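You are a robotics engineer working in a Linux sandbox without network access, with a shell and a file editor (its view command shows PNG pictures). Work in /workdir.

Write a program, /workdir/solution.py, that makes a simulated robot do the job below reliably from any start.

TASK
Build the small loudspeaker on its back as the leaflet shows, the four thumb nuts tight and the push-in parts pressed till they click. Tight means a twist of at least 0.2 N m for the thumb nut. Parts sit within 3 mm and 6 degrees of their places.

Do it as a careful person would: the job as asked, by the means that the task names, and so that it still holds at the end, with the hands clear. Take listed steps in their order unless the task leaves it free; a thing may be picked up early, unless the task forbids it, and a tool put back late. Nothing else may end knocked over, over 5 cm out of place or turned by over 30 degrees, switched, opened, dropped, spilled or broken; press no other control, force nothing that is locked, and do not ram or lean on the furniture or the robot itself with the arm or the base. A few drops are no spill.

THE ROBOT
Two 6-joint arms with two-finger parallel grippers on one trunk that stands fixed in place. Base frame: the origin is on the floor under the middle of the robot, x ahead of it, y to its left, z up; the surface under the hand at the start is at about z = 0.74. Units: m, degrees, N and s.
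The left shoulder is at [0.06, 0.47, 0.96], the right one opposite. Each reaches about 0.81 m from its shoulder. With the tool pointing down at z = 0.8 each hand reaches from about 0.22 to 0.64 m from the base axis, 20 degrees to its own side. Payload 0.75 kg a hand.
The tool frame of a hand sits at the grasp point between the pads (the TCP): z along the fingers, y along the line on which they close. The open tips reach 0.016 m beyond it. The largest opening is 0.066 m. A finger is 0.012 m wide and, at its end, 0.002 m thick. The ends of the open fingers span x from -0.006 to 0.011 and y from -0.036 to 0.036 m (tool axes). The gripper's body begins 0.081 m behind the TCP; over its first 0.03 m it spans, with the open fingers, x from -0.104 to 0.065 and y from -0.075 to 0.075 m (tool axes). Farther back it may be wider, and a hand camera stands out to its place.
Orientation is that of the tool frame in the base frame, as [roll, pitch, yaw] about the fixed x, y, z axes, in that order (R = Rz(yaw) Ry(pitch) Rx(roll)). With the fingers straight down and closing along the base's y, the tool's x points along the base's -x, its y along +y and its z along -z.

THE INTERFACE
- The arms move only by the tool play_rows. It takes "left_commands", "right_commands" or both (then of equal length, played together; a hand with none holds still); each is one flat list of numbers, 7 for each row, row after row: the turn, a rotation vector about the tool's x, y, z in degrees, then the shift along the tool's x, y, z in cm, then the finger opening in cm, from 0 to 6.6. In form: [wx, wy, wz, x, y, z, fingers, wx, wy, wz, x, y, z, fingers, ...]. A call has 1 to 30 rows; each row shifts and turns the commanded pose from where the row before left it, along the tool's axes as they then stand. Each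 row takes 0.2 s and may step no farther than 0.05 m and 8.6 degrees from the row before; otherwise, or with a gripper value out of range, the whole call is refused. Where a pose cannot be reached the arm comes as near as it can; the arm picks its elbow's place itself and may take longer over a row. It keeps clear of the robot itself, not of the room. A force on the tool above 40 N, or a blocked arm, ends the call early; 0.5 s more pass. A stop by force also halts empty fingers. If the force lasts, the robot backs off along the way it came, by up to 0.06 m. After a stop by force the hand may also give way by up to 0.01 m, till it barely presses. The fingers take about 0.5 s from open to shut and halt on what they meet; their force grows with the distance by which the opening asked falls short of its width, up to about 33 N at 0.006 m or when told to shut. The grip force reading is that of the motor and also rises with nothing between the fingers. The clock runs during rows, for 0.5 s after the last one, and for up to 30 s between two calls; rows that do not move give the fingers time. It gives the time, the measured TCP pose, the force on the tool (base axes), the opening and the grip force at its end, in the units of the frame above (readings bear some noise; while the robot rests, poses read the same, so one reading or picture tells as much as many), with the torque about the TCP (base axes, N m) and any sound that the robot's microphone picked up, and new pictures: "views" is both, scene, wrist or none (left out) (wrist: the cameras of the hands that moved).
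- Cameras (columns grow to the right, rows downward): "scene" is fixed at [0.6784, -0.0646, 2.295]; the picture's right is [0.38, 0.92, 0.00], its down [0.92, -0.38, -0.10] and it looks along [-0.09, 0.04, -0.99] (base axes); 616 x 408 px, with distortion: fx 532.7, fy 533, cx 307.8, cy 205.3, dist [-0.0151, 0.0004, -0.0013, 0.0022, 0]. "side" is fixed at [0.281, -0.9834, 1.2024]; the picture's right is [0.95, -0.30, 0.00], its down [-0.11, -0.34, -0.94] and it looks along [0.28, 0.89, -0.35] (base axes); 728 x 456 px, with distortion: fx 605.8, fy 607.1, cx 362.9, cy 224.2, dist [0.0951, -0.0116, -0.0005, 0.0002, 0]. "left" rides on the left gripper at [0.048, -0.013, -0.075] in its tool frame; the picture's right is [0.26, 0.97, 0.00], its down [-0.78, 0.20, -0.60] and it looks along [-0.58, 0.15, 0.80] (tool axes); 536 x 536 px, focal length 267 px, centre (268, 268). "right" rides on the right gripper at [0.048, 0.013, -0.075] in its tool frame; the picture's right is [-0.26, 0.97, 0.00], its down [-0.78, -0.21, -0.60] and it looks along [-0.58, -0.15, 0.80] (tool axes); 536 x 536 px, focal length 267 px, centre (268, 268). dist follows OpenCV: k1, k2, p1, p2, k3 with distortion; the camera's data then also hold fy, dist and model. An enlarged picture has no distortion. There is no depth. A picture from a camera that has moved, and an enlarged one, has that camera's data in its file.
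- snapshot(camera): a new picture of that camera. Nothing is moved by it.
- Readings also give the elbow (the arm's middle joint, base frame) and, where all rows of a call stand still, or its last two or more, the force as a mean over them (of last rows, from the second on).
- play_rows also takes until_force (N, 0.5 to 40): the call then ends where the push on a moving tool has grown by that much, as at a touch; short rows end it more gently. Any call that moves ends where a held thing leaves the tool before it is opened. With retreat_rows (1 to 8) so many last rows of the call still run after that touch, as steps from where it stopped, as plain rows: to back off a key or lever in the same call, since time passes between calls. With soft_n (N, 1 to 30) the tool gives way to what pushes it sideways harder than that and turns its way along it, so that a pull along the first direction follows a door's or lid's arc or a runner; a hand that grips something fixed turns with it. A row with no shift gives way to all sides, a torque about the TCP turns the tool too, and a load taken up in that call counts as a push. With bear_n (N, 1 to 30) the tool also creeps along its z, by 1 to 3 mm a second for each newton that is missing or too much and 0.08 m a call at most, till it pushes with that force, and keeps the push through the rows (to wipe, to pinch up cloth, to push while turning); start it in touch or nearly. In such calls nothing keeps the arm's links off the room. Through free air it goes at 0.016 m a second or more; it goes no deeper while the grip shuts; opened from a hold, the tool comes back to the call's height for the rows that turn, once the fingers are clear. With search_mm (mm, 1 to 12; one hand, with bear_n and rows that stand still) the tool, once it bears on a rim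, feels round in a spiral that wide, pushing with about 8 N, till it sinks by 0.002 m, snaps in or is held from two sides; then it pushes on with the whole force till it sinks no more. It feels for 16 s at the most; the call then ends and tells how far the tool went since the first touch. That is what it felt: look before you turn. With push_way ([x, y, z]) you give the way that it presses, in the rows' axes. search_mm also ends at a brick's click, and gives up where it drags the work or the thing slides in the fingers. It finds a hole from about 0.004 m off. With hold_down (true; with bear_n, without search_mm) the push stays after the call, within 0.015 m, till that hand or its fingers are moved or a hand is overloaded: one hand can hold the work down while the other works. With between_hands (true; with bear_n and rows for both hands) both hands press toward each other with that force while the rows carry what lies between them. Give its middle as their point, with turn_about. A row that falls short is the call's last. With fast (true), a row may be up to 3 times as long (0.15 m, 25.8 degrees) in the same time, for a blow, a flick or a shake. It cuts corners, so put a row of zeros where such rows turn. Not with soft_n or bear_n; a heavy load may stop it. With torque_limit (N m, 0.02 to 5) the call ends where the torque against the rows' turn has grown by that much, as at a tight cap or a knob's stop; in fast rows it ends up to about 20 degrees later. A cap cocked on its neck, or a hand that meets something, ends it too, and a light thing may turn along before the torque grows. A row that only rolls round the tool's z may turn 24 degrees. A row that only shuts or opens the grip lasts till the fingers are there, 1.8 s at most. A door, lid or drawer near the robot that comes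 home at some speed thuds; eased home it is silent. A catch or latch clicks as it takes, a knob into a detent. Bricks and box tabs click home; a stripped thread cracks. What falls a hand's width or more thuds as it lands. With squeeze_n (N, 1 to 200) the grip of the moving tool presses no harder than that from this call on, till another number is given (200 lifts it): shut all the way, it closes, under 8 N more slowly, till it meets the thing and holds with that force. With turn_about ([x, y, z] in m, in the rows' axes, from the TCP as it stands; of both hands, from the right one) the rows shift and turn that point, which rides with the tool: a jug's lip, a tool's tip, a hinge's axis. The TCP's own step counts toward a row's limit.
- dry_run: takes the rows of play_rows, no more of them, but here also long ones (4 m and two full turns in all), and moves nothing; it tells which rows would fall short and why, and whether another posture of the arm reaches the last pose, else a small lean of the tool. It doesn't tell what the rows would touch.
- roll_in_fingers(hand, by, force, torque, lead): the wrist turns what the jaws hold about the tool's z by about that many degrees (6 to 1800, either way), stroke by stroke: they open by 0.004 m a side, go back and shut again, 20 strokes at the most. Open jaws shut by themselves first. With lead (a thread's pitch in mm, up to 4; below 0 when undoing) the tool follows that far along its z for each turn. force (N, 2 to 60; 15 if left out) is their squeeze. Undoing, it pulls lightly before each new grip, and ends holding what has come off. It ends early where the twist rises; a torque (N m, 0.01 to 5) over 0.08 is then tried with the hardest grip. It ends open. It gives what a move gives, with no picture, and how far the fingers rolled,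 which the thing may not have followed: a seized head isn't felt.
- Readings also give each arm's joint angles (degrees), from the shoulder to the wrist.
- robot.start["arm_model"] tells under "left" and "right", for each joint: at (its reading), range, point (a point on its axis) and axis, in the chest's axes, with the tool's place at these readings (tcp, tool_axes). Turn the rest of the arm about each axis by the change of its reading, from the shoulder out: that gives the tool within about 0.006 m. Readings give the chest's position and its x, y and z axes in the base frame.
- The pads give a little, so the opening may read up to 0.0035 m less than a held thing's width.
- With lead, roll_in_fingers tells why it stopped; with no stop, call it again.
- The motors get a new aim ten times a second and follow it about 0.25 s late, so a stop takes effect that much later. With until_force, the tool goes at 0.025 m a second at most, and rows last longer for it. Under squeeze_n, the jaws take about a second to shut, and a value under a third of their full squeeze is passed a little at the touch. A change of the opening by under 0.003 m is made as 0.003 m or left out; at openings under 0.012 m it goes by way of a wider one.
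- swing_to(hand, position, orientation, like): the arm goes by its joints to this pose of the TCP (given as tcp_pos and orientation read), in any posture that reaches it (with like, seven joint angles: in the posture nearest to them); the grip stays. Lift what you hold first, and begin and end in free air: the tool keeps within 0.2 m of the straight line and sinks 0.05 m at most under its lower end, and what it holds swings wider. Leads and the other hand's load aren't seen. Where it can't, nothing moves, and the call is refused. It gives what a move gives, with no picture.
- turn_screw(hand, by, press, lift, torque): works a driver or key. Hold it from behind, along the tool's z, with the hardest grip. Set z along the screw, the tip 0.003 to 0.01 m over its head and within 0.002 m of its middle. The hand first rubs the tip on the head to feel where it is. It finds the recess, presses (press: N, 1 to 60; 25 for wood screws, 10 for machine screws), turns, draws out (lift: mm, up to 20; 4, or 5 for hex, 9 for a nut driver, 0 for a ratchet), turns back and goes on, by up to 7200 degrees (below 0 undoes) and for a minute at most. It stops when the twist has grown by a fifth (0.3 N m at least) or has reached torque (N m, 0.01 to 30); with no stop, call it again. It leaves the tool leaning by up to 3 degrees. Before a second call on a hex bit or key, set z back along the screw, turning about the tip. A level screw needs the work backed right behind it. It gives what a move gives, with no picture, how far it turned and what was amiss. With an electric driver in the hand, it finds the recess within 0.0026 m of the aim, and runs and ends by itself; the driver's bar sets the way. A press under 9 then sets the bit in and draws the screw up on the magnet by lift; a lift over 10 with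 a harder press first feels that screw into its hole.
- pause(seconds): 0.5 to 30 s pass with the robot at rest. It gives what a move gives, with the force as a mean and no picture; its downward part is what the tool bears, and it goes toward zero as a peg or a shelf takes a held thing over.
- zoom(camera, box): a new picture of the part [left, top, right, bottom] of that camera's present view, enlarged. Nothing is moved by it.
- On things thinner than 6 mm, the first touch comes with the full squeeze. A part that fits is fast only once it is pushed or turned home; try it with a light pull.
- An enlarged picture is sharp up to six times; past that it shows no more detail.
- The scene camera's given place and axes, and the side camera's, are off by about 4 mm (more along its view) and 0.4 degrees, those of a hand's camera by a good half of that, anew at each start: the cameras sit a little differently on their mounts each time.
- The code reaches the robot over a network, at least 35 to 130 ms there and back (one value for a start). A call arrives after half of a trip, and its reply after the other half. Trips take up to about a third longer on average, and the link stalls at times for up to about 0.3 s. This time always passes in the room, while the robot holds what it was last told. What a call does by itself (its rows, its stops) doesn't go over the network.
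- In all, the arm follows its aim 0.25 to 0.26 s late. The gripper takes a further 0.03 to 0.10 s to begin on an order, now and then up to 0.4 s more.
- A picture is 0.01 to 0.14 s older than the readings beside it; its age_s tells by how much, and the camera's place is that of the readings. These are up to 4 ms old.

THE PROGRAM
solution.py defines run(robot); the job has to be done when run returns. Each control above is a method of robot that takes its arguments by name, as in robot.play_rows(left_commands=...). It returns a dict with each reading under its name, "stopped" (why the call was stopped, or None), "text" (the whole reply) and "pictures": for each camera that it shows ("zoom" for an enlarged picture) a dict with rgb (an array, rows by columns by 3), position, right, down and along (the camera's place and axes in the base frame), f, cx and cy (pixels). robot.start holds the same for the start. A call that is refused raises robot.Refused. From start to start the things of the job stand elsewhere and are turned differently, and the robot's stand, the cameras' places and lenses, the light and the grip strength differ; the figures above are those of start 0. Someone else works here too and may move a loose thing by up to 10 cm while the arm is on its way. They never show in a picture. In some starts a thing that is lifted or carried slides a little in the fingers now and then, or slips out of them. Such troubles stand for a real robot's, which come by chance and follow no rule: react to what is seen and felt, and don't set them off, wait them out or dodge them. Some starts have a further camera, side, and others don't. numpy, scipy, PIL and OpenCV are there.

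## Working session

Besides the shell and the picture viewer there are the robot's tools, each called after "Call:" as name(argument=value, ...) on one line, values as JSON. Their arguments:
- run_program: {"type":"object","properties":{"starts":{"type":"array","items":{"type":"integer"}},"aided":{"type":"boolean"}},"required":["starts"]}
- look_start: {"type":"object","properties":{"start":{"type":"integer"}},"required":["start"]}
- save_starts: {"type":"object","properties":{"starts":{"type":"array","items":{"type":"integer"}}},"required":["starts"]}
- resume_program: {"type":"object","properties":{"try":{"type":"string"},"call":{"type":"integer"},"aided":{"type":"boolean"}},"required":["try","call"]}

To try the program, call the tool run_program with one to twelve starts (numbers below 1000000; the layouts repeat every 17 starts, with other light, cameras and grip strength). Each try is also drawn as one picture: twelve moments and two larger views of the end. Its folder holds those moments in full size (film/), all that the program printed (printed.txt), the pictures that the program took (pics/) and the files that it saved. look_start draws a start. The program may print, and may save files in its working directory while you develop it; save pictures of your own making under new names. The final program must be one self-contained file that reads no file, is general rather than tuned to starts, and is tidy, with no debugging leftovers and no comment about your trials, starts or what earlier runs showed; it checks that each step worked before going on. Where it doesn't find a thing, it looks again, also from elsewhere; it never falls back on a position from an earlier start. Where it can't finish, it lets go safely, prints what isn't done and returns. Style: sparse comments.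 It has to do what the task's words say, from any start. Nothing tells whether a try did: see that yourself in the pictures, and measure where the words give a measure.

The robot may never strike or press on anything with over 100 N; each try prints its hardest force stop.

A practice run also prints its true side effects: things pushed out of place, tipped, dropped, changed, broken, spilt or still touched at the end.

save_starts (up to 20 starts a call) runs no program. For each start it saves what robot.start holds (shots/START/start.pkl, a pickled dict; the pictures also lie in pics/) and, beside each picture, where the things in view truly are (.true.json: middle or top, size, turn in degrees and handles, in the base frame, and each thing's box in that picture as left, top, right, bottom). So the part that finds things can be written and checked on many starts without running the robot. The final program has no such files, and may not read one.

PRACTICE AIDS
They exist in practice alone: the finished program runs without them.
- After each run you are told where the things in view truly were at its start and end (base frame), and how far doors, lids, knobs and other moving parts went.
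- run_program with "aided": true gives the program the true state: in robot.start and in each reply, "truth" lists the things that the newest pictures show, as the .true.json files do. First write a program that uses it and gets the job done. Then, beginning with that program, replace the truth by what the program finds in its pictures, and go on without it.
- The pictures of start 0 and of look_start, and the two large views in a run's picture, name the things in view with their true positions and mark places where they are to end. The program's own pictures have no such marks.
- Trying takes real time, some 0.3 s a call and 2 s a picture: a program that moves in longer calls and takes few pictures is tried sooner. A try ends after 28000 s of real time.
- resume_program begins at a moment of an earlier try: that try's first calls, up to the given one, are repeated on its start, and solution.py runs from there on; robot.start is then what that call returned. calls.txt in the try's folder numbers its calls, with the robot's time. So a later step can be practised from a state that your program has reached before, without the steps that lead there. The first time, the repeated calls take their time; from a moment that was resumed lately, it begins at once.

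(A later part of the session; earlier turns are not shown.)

```bash
cd /workdir && sed -n 1,420p src/j_job.py
```

```text
# ---------------------------------------------------------------- the job

class Job:
    def __init__(self, robot):
        self.robot, self.sounds = robot, []
        self.arms = [Arm(robot, side, self.sounds) for side in HANDS]
        self.bench, self.calibration = Bench(self.arms), Calibration(self.arms)
        self.cabinet = self.anchor = None
        self.surveyed, self.delivered, self.done, self.turned = False, False, 0, 0
        self.upset, self.missed = {}, []  # where parts of each kind may have fallen; parts that could not be taken

    @property
    def clicked(self):
        return SEATS[self.done][0] in PUSH_IN and self.sounds[-1:] not in ([], ["pop"])

    def nearest(self, point):
        return min(self.arms, key=lambda arm: arm.radius(point))

    # ------------------------------------------------------------ moving about

    def park(self, arm):
        if not arm.parked:
            inward = -np.sign(arm.shoulder[1])
            T = pose(arm.shoulder + (0, 0.29 * inward, 0.03), turn(EZ * inward * 90 * DEG) @ DOWN)
            self.travel(arm, T, 0)
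            arm.parked = True

    def travel(self, arm, T, above=0.06):
        """Takes the tool over everything in between to a place above T."""
        if T[0, 3] > STAND[0]:
            self.park(self.arms[arm is self.arms[0]])
        here, cloud, droop = arm.pose, hand_cloud(arm.opening), 0.016
        if arm.load:
            cloud, droop = np.vstack([hand_cloud(arm.gap), apply(arm.hold, arm.load.cloud)]), 0.028
        for height in np.arange(0.76, 1.06, 0.012):
            start = arm.drawn_in(shifted(here, EZ * max(0, height - here[2, 3])))
            end = arm.drawn_in(shifted(T, EZ * max(above, height - T[2, 3])))
            qa, qb = inverse(arm.side, start), inverse(arm.side, end)
            steps = int(np.abs((qb - qa) * (1, 1, 1, 0.5, 0.5, 0.5)).max() / (3 * DEG)) + 2
            way = (apply(forward(arm.side, q)[0], cloud) for q in np.linspace(qa, qb, steps))
            if all(X[:, 2].min() > TABLE + 0.03
                   and self.bench.clearance(np.vstack([X, X - droop * EZ]), [arm.load]) > 0.012 for X in way):
                break
        arm.rise(start[2, 3] - here[2, 3] - 0.008)
        arm.swing(end, arm.RISING * (qb[1] < qa[1]))
        self.surveyed = False

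    # ------------------------------------------------------------ looking

    def survey(self, kinds=STOCK):
        """Finds the cabinet and the loose parts from overhead."""
        for arm in self.arms:
            self.park(arm)
        view, bench = overhead_view(self.robot, self.calibration.scene), self.bench
        cv2.imwrite(f"survey_{CALLS[0]}.png", np.uint8(view.rgb[:, :, ::-1]))  #D
        survey, before = Survey(view), bench.parts
        bench.parts = [part for part in before if part.fitted or part is self.cabinet]
        for lost in (arm.lost for arm in self.arms):
            if lost and lost.kind == "baffle" and bench.missing("baffle"):
                bench.parts += survey.find_leaning(lost, before)
        if self.cabinet is None or not self.see_work(view):
            self.find_work(survey)
        phantoms = [a for a, b in itertools.combinations(self.missed, 2) if norm(a.place - b.place) < 0.015]
        phantoms = [part for part in phantoms if part.round]
        for part in bench.parts + phantoms:
            survey.explain(part)
        for kind in kinds:
            if bench.missing(kind):
                bench.parts += survey.find(kind, bench.missing(kind), STOCK[kind][1], 0.005 * (kind == "baffle"))
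        for kind, place in self.upset.items():
            if bench.missing(kind):
                bench.parts += survey.find(kind, 1, TIPPED.get(kind, ()))
            if bench.missing(kind):
                seat = apply(self.cabinet.pose, np.array(SEATS[self.done][1]) * MM)
                for part in survey.find_fallen(kind, [place, self.cabinet.place], bench.parts + phantoms, seat):
                    self.pin(part, part.pose)
                    bench.parts.append(part)
        bench.clutter = survey.clutter()
        bench.unseen = next((part.footprint for part in bench.loose("baffle")), None)
        self.surveyed = True

    def find_work(self, survey):
        """Searches the whole overhead view for the cabinet; where something covers it, it is left where it was."""
        height = RIM * MM * (self.anchor is not self.cabinet)
        kind = self.anchor.kind if self.anchor else "cabinet"
        worth, T = max(survey.candidates(kind, resting(kind, 0, height), 1), key=lambda f: f[0], default=(0, None))
        if self.cabinet is None:
            if worth < 1:
                raise Trouble("the cabinet is not to be seen")
            self.cabinet = self.anchor = Part(kind, T)
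            self.bench.parts = [self.cabinet]
        if worth > 0.6:
            before = self.calibration.work
            self.calibration.work = flat_pose(*T[:2, 3], TABLE + height, bearing(T[:3, 0]))
            self.set_work(self.calibration.work)
            if not self.see_work(survey.view, ((10, 3),), 0.6) and worth < 1:
                self.calibration.work = before
                self.set_work(before)

    def search(self, kind):
        """Looks over the table for a missing part with the hands' cameras."""
        for (reach, lean), arm, angle in itertools.product(((0.48, 25), (0.35, 0)), self.arms, (0, 22, 44, 66)):
            toward = -np.sign(arm.shoulder[1]) * angle * DEG
            p = arm.shoulder + level(toward) * reach
            self.travel(arm, pose((p[0], p[1], TABLE + 0.25), turn(EZ * toward) @ turn(-EY * lean * DEG) @ DOWN), 0)
            view = arm.look()
            middle = view.on_plane(view.size * (0.5, 0.25), TABLE)[0, :2]  # the fingers hide the lower half
            survey = Survey(flattened([view], view.camera[:3, 3], middle + [[-0.19], [0.19]]))
            for part in self.bench.parts:
                survey.explain(part)
            self.bench.parts += survey.find(kind, 1, STOCK[kind][1])
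            if self.bench.loose(kind):
                return
        raise Trouble(f"no loose {kind} is to be seen")

    def search_seat(self, kind, seat):
        """Looks whether a part has stayed in or on its seat."""
        part = Part(kind, self.cabinet.pose @ pose(seat))
        arm, rim = self.nearest(part.place), FIRST_TOUCH[kind] * MM - seat[2]
        arm.set_fingers(0.066)
        view = self.view_from(arm, part.place, 0.18)
        self.see_work(view, ((0, 0), (6, 2)))
        part.pose, others = self.cabinet.pose @ pose(seat), self.bench.others(view, part)
        fit = max((view.find(part.shape, shifted(part.pose, EZ * height), spread(4, 4, 3, 5, 5, 5), others)
                   for height in np.arange(0.001, rim + 0.002, 0.006)), key=lambda f: f.quality)
        if fit.quality < 0.75 and kind != "baffle":
            fit = view.find_tumbled(kind, part.middle + EZ * (rim - 0.004), others, fit)
        log("AT SEAT", kind, fit.quality, *mmdeg(offset(fit.pose, part.pose)))  #D
        if fit.quality > 0.62:
            self.pin(part, fit.pose)
            if not self.bench.missing(kind):
                self.bench.parts.remove(self.bench.loose(kind)[-1])
            self.bench.parts.append(part)

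    def pin(self, part, T):
        """Notes the pose of a part that does not simply stand on the table."""
        part.pose, part.seat = T, inv(self.cabinet.pose) @ T

    def see_work(self, view, doubts=((0, 0), (6, 2), (25, 12)), least=0.5):
        """Finds the cabinet, or the baffle once that covers it."""
        T = self.calibration.see_work(view, self.anchor.shape, self.bench.others(view, self.anchor), doubts, least)
        if T is not None:
            self.set_work(T)
        return T is not None

    def set_work(self, T):
        self.cabinet.pose = T if self.anchor is self.cabinet else T @ inv(self.anchor.seat)
        for part in self.bench.parts:
            if part.seat is not None:
                part.pose = self.cabinet.pose @ part.seat

    def see_part(self, view, part):
        """Finds a loose part near where it is thought to be; one that has fallen may lie any way up."""
        flat, others = part.kind != "baffle" and part.seat is None, self.bench.others(view, part)
        doubt = spread(6, 6, 1.2, 0.6, 0.6, 5) if flat else spread(6, 6, 6, 5, 5, 5)
        doubt += self.calibration.doubt(view, part.place)
        fit = view.find(part.shape, part.pose, doubt, others)
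        start = shifted(fit.pose, EZ * 0.006)  # the baffle may lie on its rest
        for _ in range(4):
            if part.kind == "baffle" and fit.quality < 0.78:
                again = view.fit(part.shape, part.pose, doubt, others, start, 16)
                fit, start = max(fit, again, key=lambda f: f.quality), again.pose
                log("POLISHED", again.quality)  #D
        if part.kind in self.upset:
            tumbled = view.find_tumbled(part.kind, part.middle, others, fit)
            if tumbled is not fit:
                log("TUMBLED", part.kind, fit.quality, fit.count, tumbled.quality, tumbled.count, tumbled.pose[:3, 3], tumbled.pose[:3, 2])  #D
                self.pin(part, tumbled.pose)
                return True
        if fit.quality > 0.5:
            part.pose = fit.pose
        return fit.quality > 0.5

    def see_load(self, view):
        """Finds where the held part sits in the fingers; it may have slid or swivelled since it was taken."""
        arm, part = view.arm, view.arm.load
        part.pose = expected = arm.pose @ arm.taken
        pads, axes = apply(arm.pose, PAD), arm.pose[:3, :3]
        A, others = carry(part.place - pads) @ both(axes), self.bench.others(view, part)
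        fit = view.find(part.shape, expected, A @ spread(1.2, 0.5, 1, 1, 1.5, 1) @ A.T, others, 0.5)
        for sink, swivel in ((0, 0), (0.005, 0), (0, 10), (0, -10), (0, 22), (0, -22)):
            if fit.quality < (0.5 if swivel else 0.75):
                guess = pose(pads - EZ * sink, turn(axes[:, 1] * swivel * DEG)) @ shifted(expected, -pads)
                slid = view.find(part.shape, guess, A @ spread(4, 0.8, 4, 3, 8, 3) @ A.T, others)
                if slid.quality * min(1, 1.1 * slid.count / (fit.count + 1)) > max(fit.quality + 0.12, 0.55):
                    fit, arm.taken = slid, inv(arm.pose) @ slid.pose
                    log("SLID", *mmdeg(offset(fit.pose, expected)))  #D
        if fit.quality > 0.45:
            arm.hold = inv(arm.pose) @ fit.pose
            log("hold", part.kind, (arm.hold[:3, 3] * 1000).round(1), arm.hold[:3, 2])  #D
        if fit.quality <= 0.45: log("LOAD NOT SEEN")  #D
        part.pose = arm.pose @ arm.hold

    def calibrate(self, arm):
        """Looks at the cabinet from a few sides, which tells the errors of the arm's joints."""
        toward = bearing(self.cabinet.place - arm.shoulder)
        reach = min(0.5, arm.radius(self.cabinet.place) - 0.06)
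        views, seen = [], 0
        for back, aside, spin, tilt in ((0.04, 0, 0, 0), (0, 0.13, -60, 12), (0, -0.13, 60, 12), (0.1, 0, 20, -12)):
            p = arm.shoulder + level(toward) * (reach - back) + level(toward + 90 * DEG) * aside
            R = turn(EZ * (toward + spin * DEG)) @ turn(EY * tilt * DEG) @ DOWN
            self.travel(arm, pose((p[0], p[1], TABLE + 0.21), R), 0)
            views.append(arm.look())
            seen += self.see_work(views[-1], ((0, 0), (6, 2)), 0.6)
        if seen < 2:
            raise Trouble(f"the {arm.side} hand's camera does not find the cabinet")
        self.calibration.see_fingers(views)

    def view_from(self, arm, point, height):
        toward = bearing(point - arm.shoulder)
        p = point - level(toward) * (height - 0.15)
        self.travel(arm, pose((p[0], p[1], TABLE + height), turn(EZ * toward) @ DOWN), 0)
        return arm.look()

    # ------------------------------------------------------------ handling

    def take(self, part, grasp):
        """Grips a part, unless a close look shows that this needs another plan."""
        arm, grip = grasp.arm, grasp.grip
        arm.set_fingers(grip.opening)
        aimed = part.pose @ grasp.taking
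        height = max(0.04, apply(part.pose, part.cloud)[:, 2].max() - aimed[2, 3] + 0.035)
        self.travel(arm, aimed, height + 0.025)
        arm.descend(arm.drawn_in(shifted(aimed, EZ * height)), 0.005)
        view = arm.look()
        seen = self.see_work(view) if part is self.cabinet else self.see_part(view, part)
        truth_of(self, part.kind, part.place)  #D
        T = part.pose @ grasp.taking
        if part.seat is not None and (norm(offset(T, aimed)[3:]) > 14 * DEG or arm.strain(T) == np.inf):
            log("REPLAN", *mmdeg(offset(T, aimed)), arm.strain(T))  #D
            return False
        self.missed.append(part)
        if not seen:
            raise Trouble(f"the {part.kind} is not where it was")
        for _ in range(3):
            miss = arm.descend(T)
            if norm(miss[:2]) < (0.0015 if part.kind == "nut" else 0.002) and abs(miss[2]) < 0.002:
                break
        arm.set_fingers(0, grip.squeeze)
        log("GRIP", part.kind, "gap", arm.gap * 1000, "width", grip.width * 1000)  #D
        if not -0.008 < arm.gap - grip.width < 0.004:
            raise Trouble(f"the fingers did not close on the {part.kind}")
        self.missed.pop()
        slip = inv(T) @ arm.pose
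        arm.hold = arm.taken = inv(grasp.tool @ pose(slip[:3, 3] * (1, 0, 1), slip[:3, :3]))
        arm.load, arm.grasp, arm.origin, arm.snags, part.seat = part, grasp, part.pose, 0, None
        for other in self.arms:
            other.lost = None
        return True

    def lift(self, arm):
        arm.unstretch()
        arm.rise(0.03)
        self.see_load(arm.look())

    def let_go(self, arm):
        part, arm.load = arm.load, None
        part.pose = arm.pose @ arm.hold
        arm.set_fingers(arm.grasp.grip.opening)
        arm.rise(max(0.02, apply(part.pose, part.cloud)[:, 2].max() - arm.pose[2, 3] + 0.025))

    def put_down(self, arm, rest):
        part, self.delivered = arm.load, False
        self.travel(arm, rest @ inv(arm.hold))
        self.see_load(arm.look())
        T = rest @ inv(arm.hold)
        if arm.strain(T) == np.inf:
            T = arm.drawn_in(rest @ arm.grasp.tool)
        T = shifted(T, EZ * max(0, TABLE + 0.003 - apply(T, FINGER_CLOUD)[:, 2].min()))
        arm.descend(shifted(T, EZ * 0.012), 0.008)
        for _ in range(2):
            if arm.pose[2, 3] - T[2, 3] > 0.002:
                arm.lower(arm.pose[2, 3] - T[2, 3], 0.011 * arm.radius(T[:3, 3]) ** 2)
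        self.let_go(arm)
        part.pose = pose((*part.place[:2], rest[2, 3]), rest[:3, :3])

    def make_room(self, area, site, spared=None):
        """Takes the loose parts out of an area; tells whether there were any."""
        bench = self.bench
        parts = [part for part in bench.in_the_way(area) if part is not spared]
        bench.reserved.append(area)
        for part in parts:
            if part in bench.in_the_way(area):
                self.set_aside(part, site)
        bench.reserved.pop()
        return bool(parts)

    def set_aside(self, part, site):
        seats = [np.array(seat) * MM for kind, seat in SEATS if kind == part.kind]
        self.relay(part, site, {arm for seat in seats for arm in self.bench.fitters(part.kind, site, seat)})

    def relay(self, part, site, fitters):
        """Sets a part down where it is easier to fit to the cabinet at its site."""
        for _ in range(4):
            grasp, rest = self.bench.relay(part, fitters) or (None, None)
            if grasp is None:
                log("NO PLAN", part.kind, part.place, part.pose[:3, 2])  #D
                break
            if part.kind == "baffle" and self.make_room(Part(part.kind, rest).footprint, site, part):
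                continue
            log("RELAY", part.kind, grasp.arm.side, "tilt", grasp.tilt / DEG, "pen", grasp.grip.penalty, part.place, part.pose[:3, 2], rest[:3, 3], rest[:3, 2])  #D
            if self.take(part, grasp):
                self.lift(grasp.arm)
                self.put_down(grasp.arm, rest)
                return part.visited.append(part.place)
        raise Trouble(f"no hand can get at the {part.kind}")

    def clear_hands(self):
        """Sets back whatever a hand still holds, and lifts the hands."""
        for arm in self.arms:
            if arm.load and (arm.load is self.cabinet or arm.load.seat is not None or arm.snags > 1):
                self.let_go(arm)
            elif arm.load:
                arm.snags += 1
                arm.rise(0.03)
                self.put_down(arm, arm.origin)
            elif not arm.parked:
                arm.set_fingers(max(arm.opening, arm.gap + 0.012))
                arm.rise(0.03)

    def haul(self, grasp, way):
        """Draws the cabinet along. Its wall lags askew in the fingers, by an angle that their opening tells."""
        arm, cabinet = grasp.arm, self.cabinet
        self.take(cabinet, grasp)
        first, shut = arm.command @ inv(arm.aim(way[0] @ grasp.tool)), arm.gap
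        arm.play(*((first @ arm.aim(T @ grasp.tool), 0.012) for T in way[1:]))
        for k in range(4):
            pads, lag = apply(arm.pose, PAD), -np.sign(arm.twist) * np.arctan((arm.gap - shut) / 0.016)
            arm.hold = inv(arm.pose) @ flat_pose(*pads, lag) @ shifted(arm.pose @ arm.taken, -pads)
            T = way[-1] @ inv(arm.hold)
            miss = offset(T, arm.pose) * (1, 1, 0, 0, 0, 1)
            log("LAG", lag / DEG, *mmdeg(miss))  #D
            if k == 3 or norm(miss[:2]) + 0.1 * abs(miss[5]) < 0.005 or abs(lag) > 30 * DEG or arm.strain(T) == np.inf:
                break
            arm.play((nudged(arm.command, miss), 0.008))
        self.let_go(arm)
        cabinet.pose = self.calibration.work = flat_pose(*cabinet.place[:2], TABLE, bearing(cabinet.pose[:3, 0]))
        self.calibration.loosen(12, 6)
        if not self.see_work(self.view_from(arm, cabinet.place, 0.21)):
            raise Trouble("the cabinet is not where it was")

    def move_cabinet(self):
        """Draws the cabinet over the table to where both hands reach it."""
        cabinet, bench = self.cabinet, self.bench
        for hauls in range(6):
            site = bench.site(cabinet, 0.3 + 0.5 * hauls)
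            miss = offset(site, cabinet.pose)
            log("CABINET miss", miss[:3] * 1000, miss[5] / DEG)  #D
            if norm(miss[:2]) < 0.006 and abs(miss[5]) < 3 * DEG:
                return
            self.make_room(bench.swept(cabinet, site), site)
            plan = bench.haul(cabinet, shifted(site, EX * 0.008 * (abs(miss[5]) > 20 * DEG)))
            if plan is None:
                break
            log("HAUL", plan[0].arm.side, plan[0].grip.point, plan[0].tilt / DEG, len(plan[1]))  #D
            self.haul(*plan)
            truth_of(self, "cabinet")  #D
        raise Trouble("the cabinet could not be drawn within reach")

    def fetch(self, kind, seat):
        """Takes up a part so that it can be seated; gives the arm and the part's pose in the cabinet."""
        bench = self.bench
        fitters = bench.fitters(kind, self.cabinet.pose, seat)
        for _ in range(8):
            part = min(bench.loose(kind),
                       key=lambda p: (p.seat is None, bench.work_left(p.place, p.pose[:3, 2], fitters)))
            grasp = bench.direct(part, self.cabinet.pose, seat)
            if grasp is not None: log("INSTALL", kind, grasp.arm.side, part.place)  #D
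            if grasp is None:
                self.relay(part, self.cabinet.pose, fitters)
            elif self.take(part, grasp):
                self.lift(grasp.arm)
                return grasp.arm, bench.seat_for(part, grasp, self.cabinet.pose, seat)[1]
        raise Trouble(f"the {kind} could not be brought within reach")

    # ------------------------------------------------------------ fitting

    def see_miss(self, arm, S):
        """Looks how far the load is off a pose in the cabinet's frame."""
        view = arm.look()
        self.see_load(view)
        in_sight = len(view.edges(self.anchor.shape, self.anchor.pose, self.bench.others(view, self.anchor))[0])
        if arm.load.kind == "baffle":
            self.see_work(view, ((0, 0), (3, 1)), 0.6)
        elif in_sight < 30:  # the load hides the work
            self.see_work(view, ((0, 0),), 0.7)
        elif not self.see_work(view):
            raise Trouble("the cabinet is not where it was")
        miss = offset(arm.pose @ arm.hold, self.cabinet.pose @ S)
        log("MISS", arm.load.kind, *mmdeg(miss))  #D
        truth_of(self, arm.load.kind, arm.load.place)  #D
        return miss

    def align(self, arm, S):
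        """Holds the load just above its seat, lined up by the hand's camera."""
        gap = 0.008 if arm.weight else 0.005
        hover = shifted(S, EZ * (FIRST_TOUCH[arm.load.kind] * MM + gap - S[2, 3]))
        self.travel(arm, self.cabinet.pose @ hover @ inv(arm.hold), 0.04)
        self.delivered = True
        for k in range(7):
            miss = self.see_miss(arm, hover)
            if k == 6 or k and norm(miss[:2]) < 0.0006 + 0.00015 * k and 0.001 - gap < miss[2] < 0.008:
                return
            arm.descend(self.cabinet.pose @ hover @ inv(arm.hold), learning=1 / (1 + 0.5 * k))

    def height_of_load(self, arm, S):
        return (inv(self.cabinet.pose @ S) @ arm.pose @ arm.hold)[2, 3]

    def feed(self, arm, S, height, limit, coax=True):
        """Lowers the load to a height over its seat, wiggling it if it stays above the limit."""
        kind = arm.load.kind
        arm.lower(self.height_of_load(arm, S) - height, 0.004)
        log("FED", kind, self.height_of_load(arm, S) * 1000, "limit", limit * 1000)  #D
        for size in (0.003, 0.0055) * coax:
            if self.height_of_load(arm, S) > limit:
                arm.lower(0, 0.002)
                arm.wiggle(size, TWIST.get(kind, 0) * DEG)
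                log("WIGGLED", kind, self.height_of_load(arm, S) * 1000)  #D
```

```bash
cd /workdir && sed -n 420,680p src/j_job.py
```

```text
                log("WIGGLED", kind, self.height_of_load(arm, S) * 1000)  #D
        return self.height_of_load(arm, S) < limit

    def enter(self, arm, S, coax=True):
        """Brings the load past the rim of its seat."""
        rim = FIRST_TOUCH[arm.load.kind] * MM - S[2, 3]
        self.align(arm, S)
        if self.feed(arm, S, rim - 0.002, max(rim - 0.0035, 0.0015), coax):
            arm.load.seat = S
        return arm.load.seat is not None

    def withdraw(self, arm):
        log("AGAIN")  #D
        arm.load.seat = None
        arm.rise(0.025)
        self.calibration.loosen(1.5, 0.5)

    def lay_in(self, arm, S):
        """Lowers a part into its place; the baffle, once it is on the studs, sinks the last bit by itself."""
        part, leeway = arm.load, 0.006 * (arm.load.kind == "baffle")
        for k in range(5):
            if self.enter(arm, S, k > 1 or part.kind != "block"):  # wiggling may tip a block in the fingers
                self.feed(arm, S, 0, 0.002 + leeway / 2)
                miss = self.see_miss(arm, S)
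                if miss[2] < 0.0013 + leeway + 0.0005 * k and norm(miss[3:5]) < 1.2 * part.slant:
                    return self.let_go(arm)
            self.withdraw(arm)
        raise Trouble(f"the {part.kind} does not go down into its place")

    def push_in(self, arm, S):
        """Presses a part home, once a light push has shown that it does not jam."""
        leeway = max(0.4 * (FIRST_TOUCH[arm.load.kind] * MM - S[2, 3]), 0.0045)
        for k in range(4):
            if self.enter(arm, S):
                arm.lower(self.height_of_load(arm, S) - 0.004, 0.004)
                log("SUNK", self.height_of_load(arm, S) * 1000)  #D
                if self.clicked or self.height_of_load(arm, S) < leeway + 0.001 * k:
                    break
            self.withdraw(arm)
        else:
            raise Trouble(f"the {arm.load.kind} does not go into its place")
        for force in (14, 28):
            if not self.clicked:
                arm.bear(force, 12)
                log("PRESSED", force, self.height_of_load(arm, S) * 1000)  #D
        self.let_go(arm)

    def hover_over(self, arm, T, height):
        """Brings the empty hand above a tool pose in the cabinet's frame and looks where the cabinet is."""
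        self.travel(arm, self.cabinet.pose @ T, height + 0.02)
        arm.descend(shifted(self.cabinet.pose @ T, EZ * height), 0.005)
        if not self.see_work(arm.look()):
            raise Trouble("the cabinet is not where it was")
        arm.descend(self.cabinet.pose @ T)

    def press_on_top(self, arm, part, angle):
        """Presses a part home with the fingertips."""
        top, opening = np.array(PUSH_IN[part.kind]) * MM
        self.calibration.loosen(1.5, 0.5)
        arm.set_fingers(opening)
        T = arm.upright_at(apply(part.pose, EZ * top) + EZ * (TIP[2] + 0.006), angle, TIP[0])
        self.hover_over(arm, inv(self.cabinet.pose) @ T, 0.02)
        arm.bear(30, 16)
        log("TOP PRESSED", (arm.pose[2, 3] - T[2, 3] + 0.006) * 1000)  #D
        arm.rise(0.03)

    def start_nut(self, arm, S):
        """Sets a nut on its stud and starts it with one stroke of the wrist."""
        for _ in range(4):
            self.align(arm, S)
            arm.lower(self.height_of_load(arm, S) - 0.006, 0.002)
            log("FED nut", self.height_of_load(arm, S) * 1000)  #D
            arm.load.seat, about = S, np.clip(arm.hold[0, 3], -0.007, 0.007)
            arm.roll(STROKE, 22.5, arm.aim(arm.pose, 0.3 * arm.ROLLING), about, squeeze_n=20)
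            arm.play((arm.aim(arm.pose, arm.ROLLING), 0.03))
            miss = self.see_miss(arm, S)
            if norm(miss[:2]) < 0.0038 and miss[2] < 0.0072:
                arm.load, self.turned = None, 2 * STROKE
                return
            arm.roll(-STROKE - 8, 22.5, about=about)
            self.withdraw(arm)
        raise Trouble("the nut does not go onto its stud")

    def regrip(self, arm, point, angle, bias):
        """Rolls the open hand back round a nut and centres it there; gives the correction that this took."""
        arm.opening = 0.04
        for swing in (0, 60, 0, 60, 0):
            start = shifted(arm.aim(arm.upright_at(point, arm.wrist_angle), arm.ROLLING), bias)
            arm.roll(angle + swing, 22.5, start)
            error = point - arm.pose[:3, 3]
            log("err", error * 1000, "bias", bias * 1000)  #D
            bias = np.clip(bias * (1, 1, 0.4) + error * (0.5, 0.5, 0.9) - EZ * 0.0012, -0.012, (0.012, 0.012, 0.01))
            if not swing and norm(error[:2]) < 0.003 and abs(error[2]) < 0.0045:
                break
        arm.opening = 0
        return bias

    def nip_up(self, arm):
        """Turns a seated nut on till the wrist holds a twist well over 0.2 N m, or the nut pries the jaws apart."""
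        gap, twists = arm.gap, [arm.wring(8)]  # the wrist has sprung back by this much at the stop
        for _ in range(6):
            twists.append(arm.wring(3))
            log("NIP", twists, round(arm.wrist_angle, 1), (arm.gap - gap) * 1000)  #D
            if np.mean(twists[-2:]) > (0.32 if arm.gap < gap + 0.0004 else 0.27):
                return True
        return False

    def tighten(self, arm, seat):
        """Runs a nut down stroke by stroke, the last ones slowly, till it is tight."""
        bias, stops = np.zeros(3), 0
        for _ in range(20):
            point = apply(self.cabinet.pose, seat + EZ * (0.0198 + 0.0008 * max(0, THREAD - self.turned) / 360))
            slow = stops or self.turned > FREE_RUN
            span, step, squeeze, limit = (70, 5, 200, 0.25) if slow else (STROKE, 22.5, 15, 0.2)
            bias = self.regrip(arm, point, -span, bias)
            stopped = arm.roll(span, step, squeeze_n=squeeze, torque_limit=limit)
            went = arm.wrist_angle + span
            log("STROKE", self.turned, went, stopped, arm.twist, arm.gap * 1000)  #D
            if arm.gap < 0.02:
                raise Trouble("the fingers lost the nut")
            self.turned, stops = self.turned + went, (stops + 1) * stopped
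            if stopped:
                tight = slow and self.nip_up(arm) or stops > 2
                arm.set_fingers(0.04)
                if tight:
                    return arm.rise(0.035)
                arm.swing(shifted(arm.upright_at(point, arm.wrist_angle), bias), arm.ROLLING)
        raise Trouble("the nut does not come tight")

    def check_seated(self, arm, part, S):
        """Takes a click as proof that a part sits in its place, or else looks."""
        view, part.pose, part.seat = arm.look(), self.cabinet.pose @ S, S
        if part.kind == "baffle":
            self.anchor, self.calibration.work, part.fitted = part, self.calibration.work @ S, True
            self.cabinet.shape = SHAPES["covered"]
        self.calibration.loosen(1.5, 0.5)
        self.see_work(view)
        T, others = self.cabinet.pose @ S, self.bench.others(view, part)
        if part.kind == "block":  # perched on the tray's rim, it looks nearly the same
            fit = view.fit(part.shape, T, spread(1.3, 1.3, 0.5, 0.7, 0.7, 2), others)
            log("FLAT", fit.quality)  #D
            if fit.quality < 0.76:
                fit = view.fit(part.shape, T, spread(2, 2, 2, 6, 6, 2), others)
            log_fit(view, part.shape, T, fit, others)  #D
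        else:
            fit = view.find(part.shape, T, spread(1, 1, 2, 2, 2, 2), others)
            if fit.quality < 0.6:
                fit = max(fit, view.find(part.shape, T, spread(4, 4, 5, 6, 6, 6), others), key=lambda f: f.quality)
        miss, leeway = part.miss(fit.pose, T), 2 if part.kind == "nut" else 1
        log("SEATED", part.kind, fit.quality, *mmdeg(miss), self.sounds)  #D
        truth_of(self, part.kind, part.place); truth_of(self, "cabinet")  #D
        sits = (fit.quality > 0.5 / leeway and norm(miss[:2]) < 0.004 and miss[2] < 0.0018 * leeway
                and norm(miss[3:5]) < part.slant)
        if not (sits or self.clicked):
            raise Trouble(f"the {part.kind} does not sit in its place")
        if part.kind in PUSH_IN and not self.clicked:
            print(f"The {part.kind} sits in its place, but was not heard to click.")
        part.fitted = True

    def locate(self, kind, seat):
        """Makes sure that a part for this seat is known; one that has clicked is in the seat."""
        bench = self.bench
        if self.clicked:
            bench.parts = [part for part in bench.parts if part.kind != kind or part.fitted or part.seat is None]
            bench.parts.append(Part(kind, self.cabinet.pose @ pose(seat), pose(seat)))
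        if bench.missing(kind) and not self.surveyed:
            self.survey()
        at_seat = any(part.seat is not None and norm(part.seat[:2, 3] - seat[:2]) < 0.016 for part in bench.loose(kind))
        if not at_seat and (self.delivered or bench.missing(kind)):
            self.search_seat(kind, seat)
        if not bench.loose(kind) and kind not in self.upset and kind in TINT:
            self.upset[kind] = self.cabinet.place
            self.survey()
        if not bench.loose(kind):
            self.search(kind)

    def install(self, kind, seat):
        if self.anchor.kind == kind:
            return
        for stray in self.bench.loose():
            if stray.seat is not None and stray.kind != kind and (np.abs(stray.seat[:2, 3]) < (0.14, 0.09)).all():
                self.set_aside(stray, self.cabinet.pose)
        self.locate(kind, seat)
        if kind == "baffle" and cramped(self.cabinet):
            self.move_cabinet()
        part = next((p for p in self.bench.loose(kind) if p.begun(seat)), None)
        if part is not None:
            arm, S = self.nearest(part.place), pose(seat)
            if kind == "nut":
                arm.set_fingers(0.04)
                self.hover_over(arm, inv(self.cabinet.pose) @ arm.upright_at(part.place + EZ * 0.022, 0), 0.03)
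            elif self.clicked:
                self.view_from(arm, part.place, 0.17)
        else:
            arm, S = self.fetch(kind, seat)
            part = arm.load
            (self.start_nut if kind == "nut" else self.push_in if kind in PUSH_IN else self.lay_in)(arm, S)
        if kind == "nut":
            self.tighten(arm, seat)
        for angle in (0, 60, -60):
            if kind in PUSH_IN and not self.clicked:
                self.press_on_top(arm, part, angle)
                log("TOP CLICK" if self.clicked else "NO CLICK")  #D
        self.check_seated(arm, part, S)

    # ------------------------------------------------------------ the whole

    def persist(self, step, *args, tries=6):
        """Does a step; after a mishap it frees the hands, looks afresh and does it again."""
        for attempt in range(tries):
            try:
                if attempt:
                    self.clear_hands()
                    self.survey()
                return step(*args)
            except (Trouble, ValueError, self.robot.Refused) as trouble:
                log("TROUBLE", trouble, traceback.format_exc().splitlines()[-9:-2])  #D
                self.bench.reserved, reason = [], trouble
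                self.upset.update({a.lost.kind: a.lost.place for a in self.arms if a.lost and a.lost.kind in TINT})
        raise Trouble(reason)

    def prepare(self):
        self.persist(self.survey, ())
        for arm in self.arms:
            self.persist(self.calibrate, arm)
        self.persist(self.survey)
        checkpoint(self, "surveyed")  #D
        self.persist(self.move_cabinet)

    def assemble(self):
        for kind, seat in SEATS[self.done:]:
            checkpoint(self, kind)  #D
            self.sounds.clear()
            self.persist(self.install, kind, np.array(seat) * MM)
            self.done, self.delivered, self.missed = self.done + 1, False, []

    def leave(self):
        for _ in range(3):
            try:
                self.clear_hands()
                for arm in self.arms:
                    self.park(arm)
                return
            except (Trouble, self.robot.Refused) as trouble:
                print(f"Trouble in clearing the hands: {trouble}")


def run(robot):
    job = Job(robot)
    try:
        job.prepare()
        job.assemble()
    except Exception as trouble:
        print(f"Not done ({trouble}): " + ", ".join(kind for kind, _ in SEATS[job.done:]))
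    job.leave()
```

```bash
cd /workdir && cat src/d_view.py && sed -n 95,197p src/c_parts.py
```

```text
# ---------------------------------------------------------------- seeing

class View:
    """A picture with the pose of its camera (x right, y down, z along)."""

    def __init__(self, picture, camera=None):
        self.rgb = picture["rgb"].astype(np.float32)
        self.f, self.centre = float(picture["f"]), np.array([picture["cx"], picture["cy"]]) - 0.5
        self.size = np.array(self.rgb.shape[1::-1])
        self.camera = camera_pose(picture) if camera is None else camera
        self.arm, self.fingers = None, []
        self.key = picture.get('position'), picture.get('age_s'), picture['cx']  #D

    def project(self, X):
        q = (np.asarray(X) - self.camera[:3, 3]) @ self.camera[:3, :3]
        return q[..., :2] / np.maximum(q[..., 2:], 1e-3) * self.f + self.centre, q[..., 2]

    def rays(self, uv):
        return np.c_[(uv - self.centre) / self.f, np.ones(len(uv))] @ self.camera[:3, :3].T

    def on_plane(self, uv, z):
        rays = self.rays(np.reshape(uv, (-1, 2)))
        return self.camera[:3, 3] + rays * (z - self.camera[2, 3]) / np.minimum(rays[:, 2:], -1e-3)

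    def inside(self, uv, margin=3):
        return ((uv > margin) & (uv < self.size - 1 - margin)).all(-1)

    def render(self, uv, bodies):
        """Depth, expected colour and index of the body (-1: none) seen at these pixels."""
        rays = self.rays(uv)
        depth, colour, owner = np.full(len(uv), np.inf), np.tile(np.float64(WOOD), (len(uv), 1)), np.full(len(uv), -1)
        for k, (shape, T) in enumerate(bodies):
            d, c, n = shape.cast(apply(inv(T), self.camera[:3, 3]), rays @ T[:3, :3])
            hit = d < depth
            depth[hit], owner[hit] = d[hit], k
            colour[hit] = c[hit] * (0.6 + 0.4 * np.clip(n[hit] @ T[2, :3], 0, 1))[:, None]
        depth[(owner < 0) & (self.on_plane(uv, TABLE)[:, 0] < STAND[0])] = 0  # edges against the stand don't count
        return depth, colour, owner

    def edges(self, shape, T, others=(), pitch=4.0):
        """The visible edges of a shape: points in its frame, normals in the picture, expected colour steps."""
        eye = apply(inv(T), self.camera[:3, 3])
        P, tangent = shape.outline(eye, lambda p: pitch * norm(p - eye) / self.f)
        uv, z = self.project(apply(T, P))
        along = self.project(apply(T, P + 1e-4 * tangent))[0] - uv
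        keep = self.inside(uv) & (z > 0.02) & (np.linalg.norm(along, axis=1) * z / self.f > 2e-5)
        P, uv, z, normal = P[keep], uv[keep], z[keep], unit(along[keep])[:, ::-1] * (1, -1)
        probes = np.vstack([uv + k * normal for k in (-0.15, 0.15, -1.2, 1.2)])
        depth, colour, owner = (a.reshape(4, len(P), *a.shape[1:])
                                for a in self.render(probes, [(shape, T), *others, *self.fingers]))
        slack = np.maximum(1.5 * MM, 2.5 * z / self.f)
        close, far = colour[1] - colour[0], colour[3] - colour[2]
        strength = np.linalg.norm(far, axis=1) / np.linalg.norm(colour[2] + colour[3], axis=1) * 2
        keep = ((depth[:2].min(0) > z - slack) & (owner[:2] == 0).any(0) & (strength > 0.15)
                & ((owner[2:] <= 0) | (depth[2:] > z - slack)).all(0)
                & ((close * far).sum(1) > 0.3 * (far * far).sum(1)))
        # Foam, white and bright metal are surely lighter only than black, the baffle surely darker only than wood.
        known = (colour[2:].max(2).min(0) < 60) | all(shape is not SHAPES[kind] for kind in GLOSSY)
        known &= (colour[2:].max((0, 2)) > 100) | (shape is not SHAPES["baffle"])
        return P[keep], normal[keep], (unit(far) * known[:, None])[keep]

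    def response(self, uv, normal, step, reach, blur):
        """How well the picture matches the expected colour steps, along each normal."""
        s = np.arange(-reach - 1.0, reach + 1.1, 0.5)
        image = cv2.GaussianBlur(self.rgb, (0, 0), blur)
        profile = 0
        for side in (-1.2, 0, 1.2):
            at = (uv + side * normal[:, ::-1] * (1, -1))[:, None] + s[:, None] * normal[:, None]
            profile = profile + cv2.remap(image, at.astype(np.float32), None, cv2.INTER_LINEAR,
                                          borderMode=cv2.BORDER_REPLICATE) / 3
        change = profile[:, 4:] - profile[:, :-4]
        size = np.linalg.norm(change, axis=2)
        agree = np.where(step.any(1)[:, None], np.einsum("nsc,nc->ns", change, step) / (size + 1e-6), 0.7)
        mean = unit(profile[:, 4:] + profile[:, :-4])
        hue = np.linalg.norm(change - mean * (change * mean).sum(2, keepdims=True), axis=2)
        return s[2:-2], size * np.clip(agree + 0.1, 0, 1) + hue, np.linalg.norm(profile[:, 2:-2], axis=2)

    def candidates(self, uv, normal, step, reach, blur):
        """For each edge point the few best places along its normal, and how distinct they are (0 to 1)."""
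        s, score, bright = self.response(uv, normal, step, reach, blur)
        a, b, c = score[:, :-2], score[:, 1:-1], score[:, 2:]
        peak = np.where((b >= a) & (b > c), b / (bright[:, 1:-1] * 0.06 + 6) * max(1, blur), 0)
        rows, best = np.arange(len(uv))[:, None], np.argsort(-peak, axis=1)[:, :4]
        fine = 0.25 * (a - c) / np.minimum(a - 2 * b + c, -1e-6)
        peak = peak[rows, best]
        return (s[1:-1] + np.clip(fine, -0.25, 0.25))[rows, best], np.clip(peak - 0.45, 0, None) / (peak + 0.3)

    def jacobian(self, X, origin, normal):
        """Change of the edges' places along their normals with a nudge of the body."""
        q = (X - self.camera[:3, 3]) @ self.camera[:3, :3]
        g = (np.c_[normal, -(normal * q[:, :2]).sum(1) / q[:, 2]] * self.f / q[:, 2:]) @ self.camera[:3, :3].T
        return np.c_[g, np.cross(X - origin, g)]

    def coarse(self, shape, T, others, reach):
        """Slides a shape across the picture, by up to reach pixels, to where its edges match best."""
        P, normal, step = self.edges(shape, T, others)
        if len(P) < 8:
            return T, 0.0
        pick = np.linspace(0, len(P) - 1, min(len(P), 150)).astype(int)
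        (uv, z), normal, step = self.project(apply(T, P[pick])), normal[pick], step[pick]
        grid = float(np.clip(np.ptp(uv, axis=0).max() / 45, 1, 4))
        image = cv2.GaussianBlur(self.rgb, (0, 0), 0.8 * grid)
        scale = (np.linalg.norm(image, axis=2, keepdims=True) * 0.06 + 6) / grid * 4
        gx, gy = (cv2.Sobel(image, -1, dx, 1 - dx) / scale for dx in (1, 0))
        s = np.arange(-(reach // grid), reach // grid + 1) * grid
        shifts = np.stack(np.meshgrid(s, s), -1).reshape(-1, 2)
        shifts = shifts[np.linalg.norm(shifts, axis=1) <= reach]
        at = (uv[None] + shifts[:, None]).astype(np.float32)
        known = step.any(1)
        step = np.where(known[:, None], step, (0.8, 0.5, 0.2))
        ax, ay = ((cv2.remap(g, at, None, cv2.INTER_LINEAR) * step).sum(2) for g in (gx, gy))
        across = ax * normal[:, 0] + ay * normal[:, 1]
        across = np.where(known, across, np.abs(across))
        score = (np.clip(across, 0, None) ** 3 / (np.hypot(ax, ay) ** 3 + 0.8 * np.hypot(ax, ay) ** 2 + 0.05)).mean(1)
        k = np.argmax(score * (1 - 0.15 * (shifts ** 2).sum(1) / reach ** 2))
        return shifted(T, self.camera[:3, :2] @ shifts[k] * np.median(z) / self.f), float(score[k])

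    def fit(self, shape, prior, cov, others=(), start=None, reach=8):
        """Fits a shape's edges to the picture, given a prior pose and its covariance."""
        T = prior if start is None else start
        firm = np.linalg.inv(cov)
        for reach in [r for r in (16, 8, 4) if r <= reach] + [2.5, 2]:
            P, normal, step = self.edges(shape, T, others)
            if len(P) < 8:
                return Fit(prior, np.zeros((6, 6)), 0.0, 0)
            seen = self.project(apply(T, P))[0]
            places, distinct = self.candidates(seen, normal, step, int(reach + 1), max(0.7, reach / 8))
            for width in np.geomspace(reach * 0.7, max(reach * 0.25, 0.7), 5):
                X = apply(T, P)
                miss = places - ((self.project(X)[0] - seen) * normal).sum(1)[:, None]
                vote = distinct / (1 + (miss / width) ** 2) ** 2
                rows, k = np.arange(len(P)), vote.argmax(1)
                miss, J = miss[rows, k], self.jacobian(X, T[:3, 3], normal)
                weight = vote[rows, k] / (width ** 2 + len(P) / 150)
                info = (J.T * weight) @ J
                T = nudged(T, np.linalg.solve(info + firm, J.T @ (weight * miss) - firm @ offset(T, prior)))
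        good = np.clip(2.5 * distinct, 0, 1) * (np.abs(places - (places[rows, k] - miss)[:, None]) < 1.2)
        return Fit(T, info, float(good.max(1).mean()), len(P))

    def find(self, shape, prior, cov, others=(), least=0.6):
        """Like fit, but searches as widely as the covariance asks."""
        reach = 3 * np.sqrt(np.linalg.eigvalsh(cov[:3, :3])[-1]) * self.f / norm(prior[:3, 3] - self.camera[:3, 3])
        fit = self.fit(shape, prior, cov, others) if reach < 12 else Fit(prior, None, 0.0, 0)
        if fit.quality < max(least, 0.8):
            twist, size = min(np.sqrt(cov[5, 5]), 15 * DEG), np.abs(shape.boxes)[:, :6].max() if shape.boxes else 0.03
            steps = int(twist * max(size, 0.06) / 0.0035 + 0.6) if shape.boxes or prior[2, 2] < 0.9 else 0
            starts = [self.coarse(shape, nudged(prior, np.r_[0, 0, 0, 0, 0, a]), others, np.clip(reach, 15, 90))
                      for a in np.linspace(-2 * twist, 2 * twist, 2 * steps + 1) * (steps > 0)]
            for start, _ in sorted(starts, key=lambda s: -s[1])[:2]:
                fit = max(fit, self.fit(shape, prior, cov, others, start), key=lambda f: f.quality)
        log_fit(self, shape, prior, fit, others)  #D
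        return fit

    def find_tumbled(self, kind, middle, others, rival=None):
        """Fits a part that lies any way up with its middle near a point; a rival fit has to be clearly beaten."""
        shape, fits = SHAPES[kind], []
        reach = 0.014 * self.f / norm(middle - self.camera[:3, 3])
        for tilt in [0] if shape.boxes else [0, 15, 30, *TIPPED.get(kind, ())]:
            yaws = range(0, 360 if tilt % 180 or shape.boxes else 1, 45 if 0 < tilt < 45 else 20)
            starts = [self.coarse(shape, pose(middle, turn(EZ * yaw * DEG) @ turn(EY * tilt * DEG))
                                  @ pose(-CLOUDS[kind].mean(0)), others, reach) for yaw in yaws]
            starts.sort(key=lambda s: -s[1])
            fits += [self.fit(shape, T, spread(4, 4, 5, 9, 9, 9), others) for T, _ in starts[:3]]
        fit = max(fits, key=lambda f: f.evidence)
        log("tumbled", kind, " ".join("%.2f/%d/%d" % (f.quality, np.arccos(np.clip(f.pose[2, 2], -1, 1)) / DEG, f.count) for f in fits))  #D
        log_fit(self, shape, pose(middle), fit, others)  #D
        if rival is None:
            return fit
        differs = rival.quality < 0.6 or angle_between(fit.pose[:3, 2], rival.pose[:3, 2]) > 18 * DEG
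        return fit if differs and fit.quality > 0.62 and fit.evidence > 1.15 * rival.evidence + 3 else rival


class Fit:
    def __init__(self, T, info, quality, count):
        self.pose, self.info, self.quality, self.count = T, info, quality, count
        self.evidence = count * (quality - 0.5)


def camera_pose(picture):
    axes = np.array([picture["right"], picture["down"], picture["along"]], float).T
    return pose(picture["position"], Rotation.from_matrix(axes).as_matrix())

    def __init__(self, point, heading, width, squeeze=200, penalty=0.0, spare=20, lean=53, skews=(), short=4):
        self.point, self.heading, self.width = np.array(point) * MM, heading, width * MM
        self.opening, self.squeeze, self.penalty = min(width + spare, 66) * MM, squeeze, penalty
        self.lean, self.skews, self.short = lean * DEG, np.radians([0, *skews, *(-a for a in skews)]), short * MM


AXIAL = "axial"
PAD, TIP = np.array([3, 0, 8.5]) * MM, np.array([3, 0, 15.2]) * MM
GRIPS = {
    "cabinet": [*(Grip((x, 74.2 * k, 56), 90, 11.6, spare=26, lean=30) for x in (-70, 0, 70) for k in (-1, 1)),
                *(Grip((124.2 * k, 0, 56), 0, 11.6, spare=26, lean=30) for k in (-1, 1))],
    "board": [*(Grip((0, 0, 16), heading, 29.4) for heading in (90, 70, 110)), Grip((0, 0, 24), None, 32, 25, 0.7)],
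    "block": [Grip((0, 0, 18.5), 0, 49.4, 20, skews=(14,), short=10),
              Grip((0, 0, 15), 90, 40.4, 20, 0.1, spare=26, skews=(18, 34), short=12)],
    "baffle": [Grip((17.2, 0, 7), 0, 44.2, spare=16, lean=21),
               *(Grip((3.3, 33.3 * k, 7), 32 * k, 35.8, 200, 1, spare=12, lean=21) for k in (-1, 1)),
               *(Grip((-50, 62.5 * k, 7), 90, 35, 200, 2) for k in (-1, 1)),
               *(Grip((30, 71.7 * k, 7), 90, 16.5, 200, 2.2, spare=12, lean=29) for k in (-1, 1)),
               Grip((103.4, 0, 7), 0, 53.3, 200, 2.4, lean=36), Grip((-112.5, 0, 7), 0, 35, 200, 2.6)],
    "nut": [Grip((0, 0, 10), None, 26, 25), Grip((0, 0, 15), None, 26, 25, 3, spare=10, lean=10)],
    "woofer": [Grip((0, 0, 53), None, 21.6)],
    "tweeter": [Grip((0, 0, 30), None, 50)],
    "vent": [Grip((0, 0, 51), None, 34)],
    "knob": [Grip((0, 0, 14), None, 16.2)],
}
GRIPS_LYING = {
    "vent": [Grip((0, 0, 47), None, 34), Grip((0, 0, 27), None, 26.2, 25, 1.5, skews=(22, 36)),
             Grip((0, 0, 25.7), AXIAL, 51.4, 25, 2)],
    "nut": [Grip((0, 0, 10.5), None, 25, skews=(15,)), Grip((0, 0, 7), AXIAL, 14, 25, 1, skews=(15,)),
            Grip((0, 0, 3), None, 25, 25, 3, spare=10, lean=10)],
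    "tweeter": [Grip((0, 0, 26), None, 49.4), Grip((0, 0, 11), None, 36.4, 200, 1, skews=(18,))],
    "knob": [Grip((0, 0, 10), None, 16.2, skews=(22,)), Grip((0, 0, 9.5), AXIAL, 19, 25, 1, skews=(18,))],
}
# Degrees by which a part that has fallen over lies tipped, and the colour by which it is seen on other things.
TIPPED = {"nut": [90, 180], "knob": [88, 180], "tweeter": [77, 180], "vent": [85, 180]}
TINT = {"board": GREEN, "block": FOAM, "nut": (235, 195, 70), "tweeter": ALLOY, "woofer": CONE, "vent": RED,
        "knob": WHITE}
# In the leaflet's order: where each part's foot goes, in the cabinet's frame (mm).
SEATS = [("board", (72, 0, 17)), ("block", (-50, -23.75, 10.3)), ("block", (-50, 23.75, 10.3)),
         ("baffle", (0, 0, RIM)), *(("nut", (*STUDS[k], FACE)) for k in (0, 3, 1, 2)),
         ("tweeter", (58, 0, FACE - 21.5)), ("woofer", (-50, 0, FACE - 44.5)),
         ("vent", (30, -50, FACE - 42.3)), ("vent", (30, 50, FACE - 42.3)), ("knob", (108, 0, FACE + 2.2))]
# Height of each part's foot when it first meets the work (mm).
FIRST_TOUCH = {"board": 24.4, "block": 15.8, "baffle": 91, "nut": 91, "tweeter": FACE, "woofer": FACE - 36,
               "vent": FACE, "knob": RIM + 24}
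WEIGHT = {"baffle": 3.7, "woofer": 7.0}
# The parts that click in: height of the face that the fingertips may press on, and their opening for it (mm).
PUSH_IN = {"board": (25, 0), "tweeter": (31.5, 42), "woofer": (70, 0), "vent": (51.4, 28.5), "knob": (19, 0)}
# Degrees by which a part is turned to and fro to find its seat.
TWIST = {"board": 4, "block": 4, "baffle": 1.5}
# Degrees by which a seated part may seem to lean.
SLANT = {"board": 3.5, "block": 4.5, "baffle": 2.8}
# The wrist's range for a stroke on a nut, how far a nut surely runs free and how far in all (degrees).
STROKE, FREE_RUN, THREAD = 157, 1800, 2180


class Part:
    """A part and its pose; one that is in or on the cabinet also has a seat, its pose in the cabinet's frame."""

    def __init__(self, kind, T, seat=None):
        self.kind, self.pose, self.shape, self.cloud = kind, T, SHAPES[kind], CLOUDS[kind]
        self.seat, self.fitted, self.visited = seat, False, []

    @property
    def place(self):
        return self.pose[:3, 3]

    @property
    def upright(self):
        return self.pose[2, 2] > 0.7

    @property
    def inverted(self):
        return self.pose[2, 2] < -0.7

    @property
    def middle(self):
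        return apply(self.pose, self.cloud.mean(0))

    @property
    def round(self):
        return not self.shape.boxes

    @property
    def slant(self):
        return SLANT.get(self.kind, 9) * DEG

    @property
    def footprint(self):
        return outline_of(apply(self.pose, self.cloud))

    def begun(self, seat):
        """Whether it is the baffle on its studs, a nut on its stud or a push-in part in its hole."""
        if self.seat is None or self.kind == "block":
            return False
        miss, rim = self.miss(self.seat, pose(seat)), FIRST_TOUCH[self.kind] * MM - seat[2]
        height = rim + 0.002 if self.kind == "nut" else rim - 0.002 if self.kind in PUSH_IN else 0.002
        return norm(miss[:2]) < 0.003 and miss[2] < height and norm(miss[3:5]) < 1.2 * self.slant

    def miss(self, T, place):
        """How far a pose is off a place, at the part's top, which is seen best."""
        top = pose(EZ * GRIPS[self.kind][0].point[2])
        return offset(T @ top, place @ top)
```

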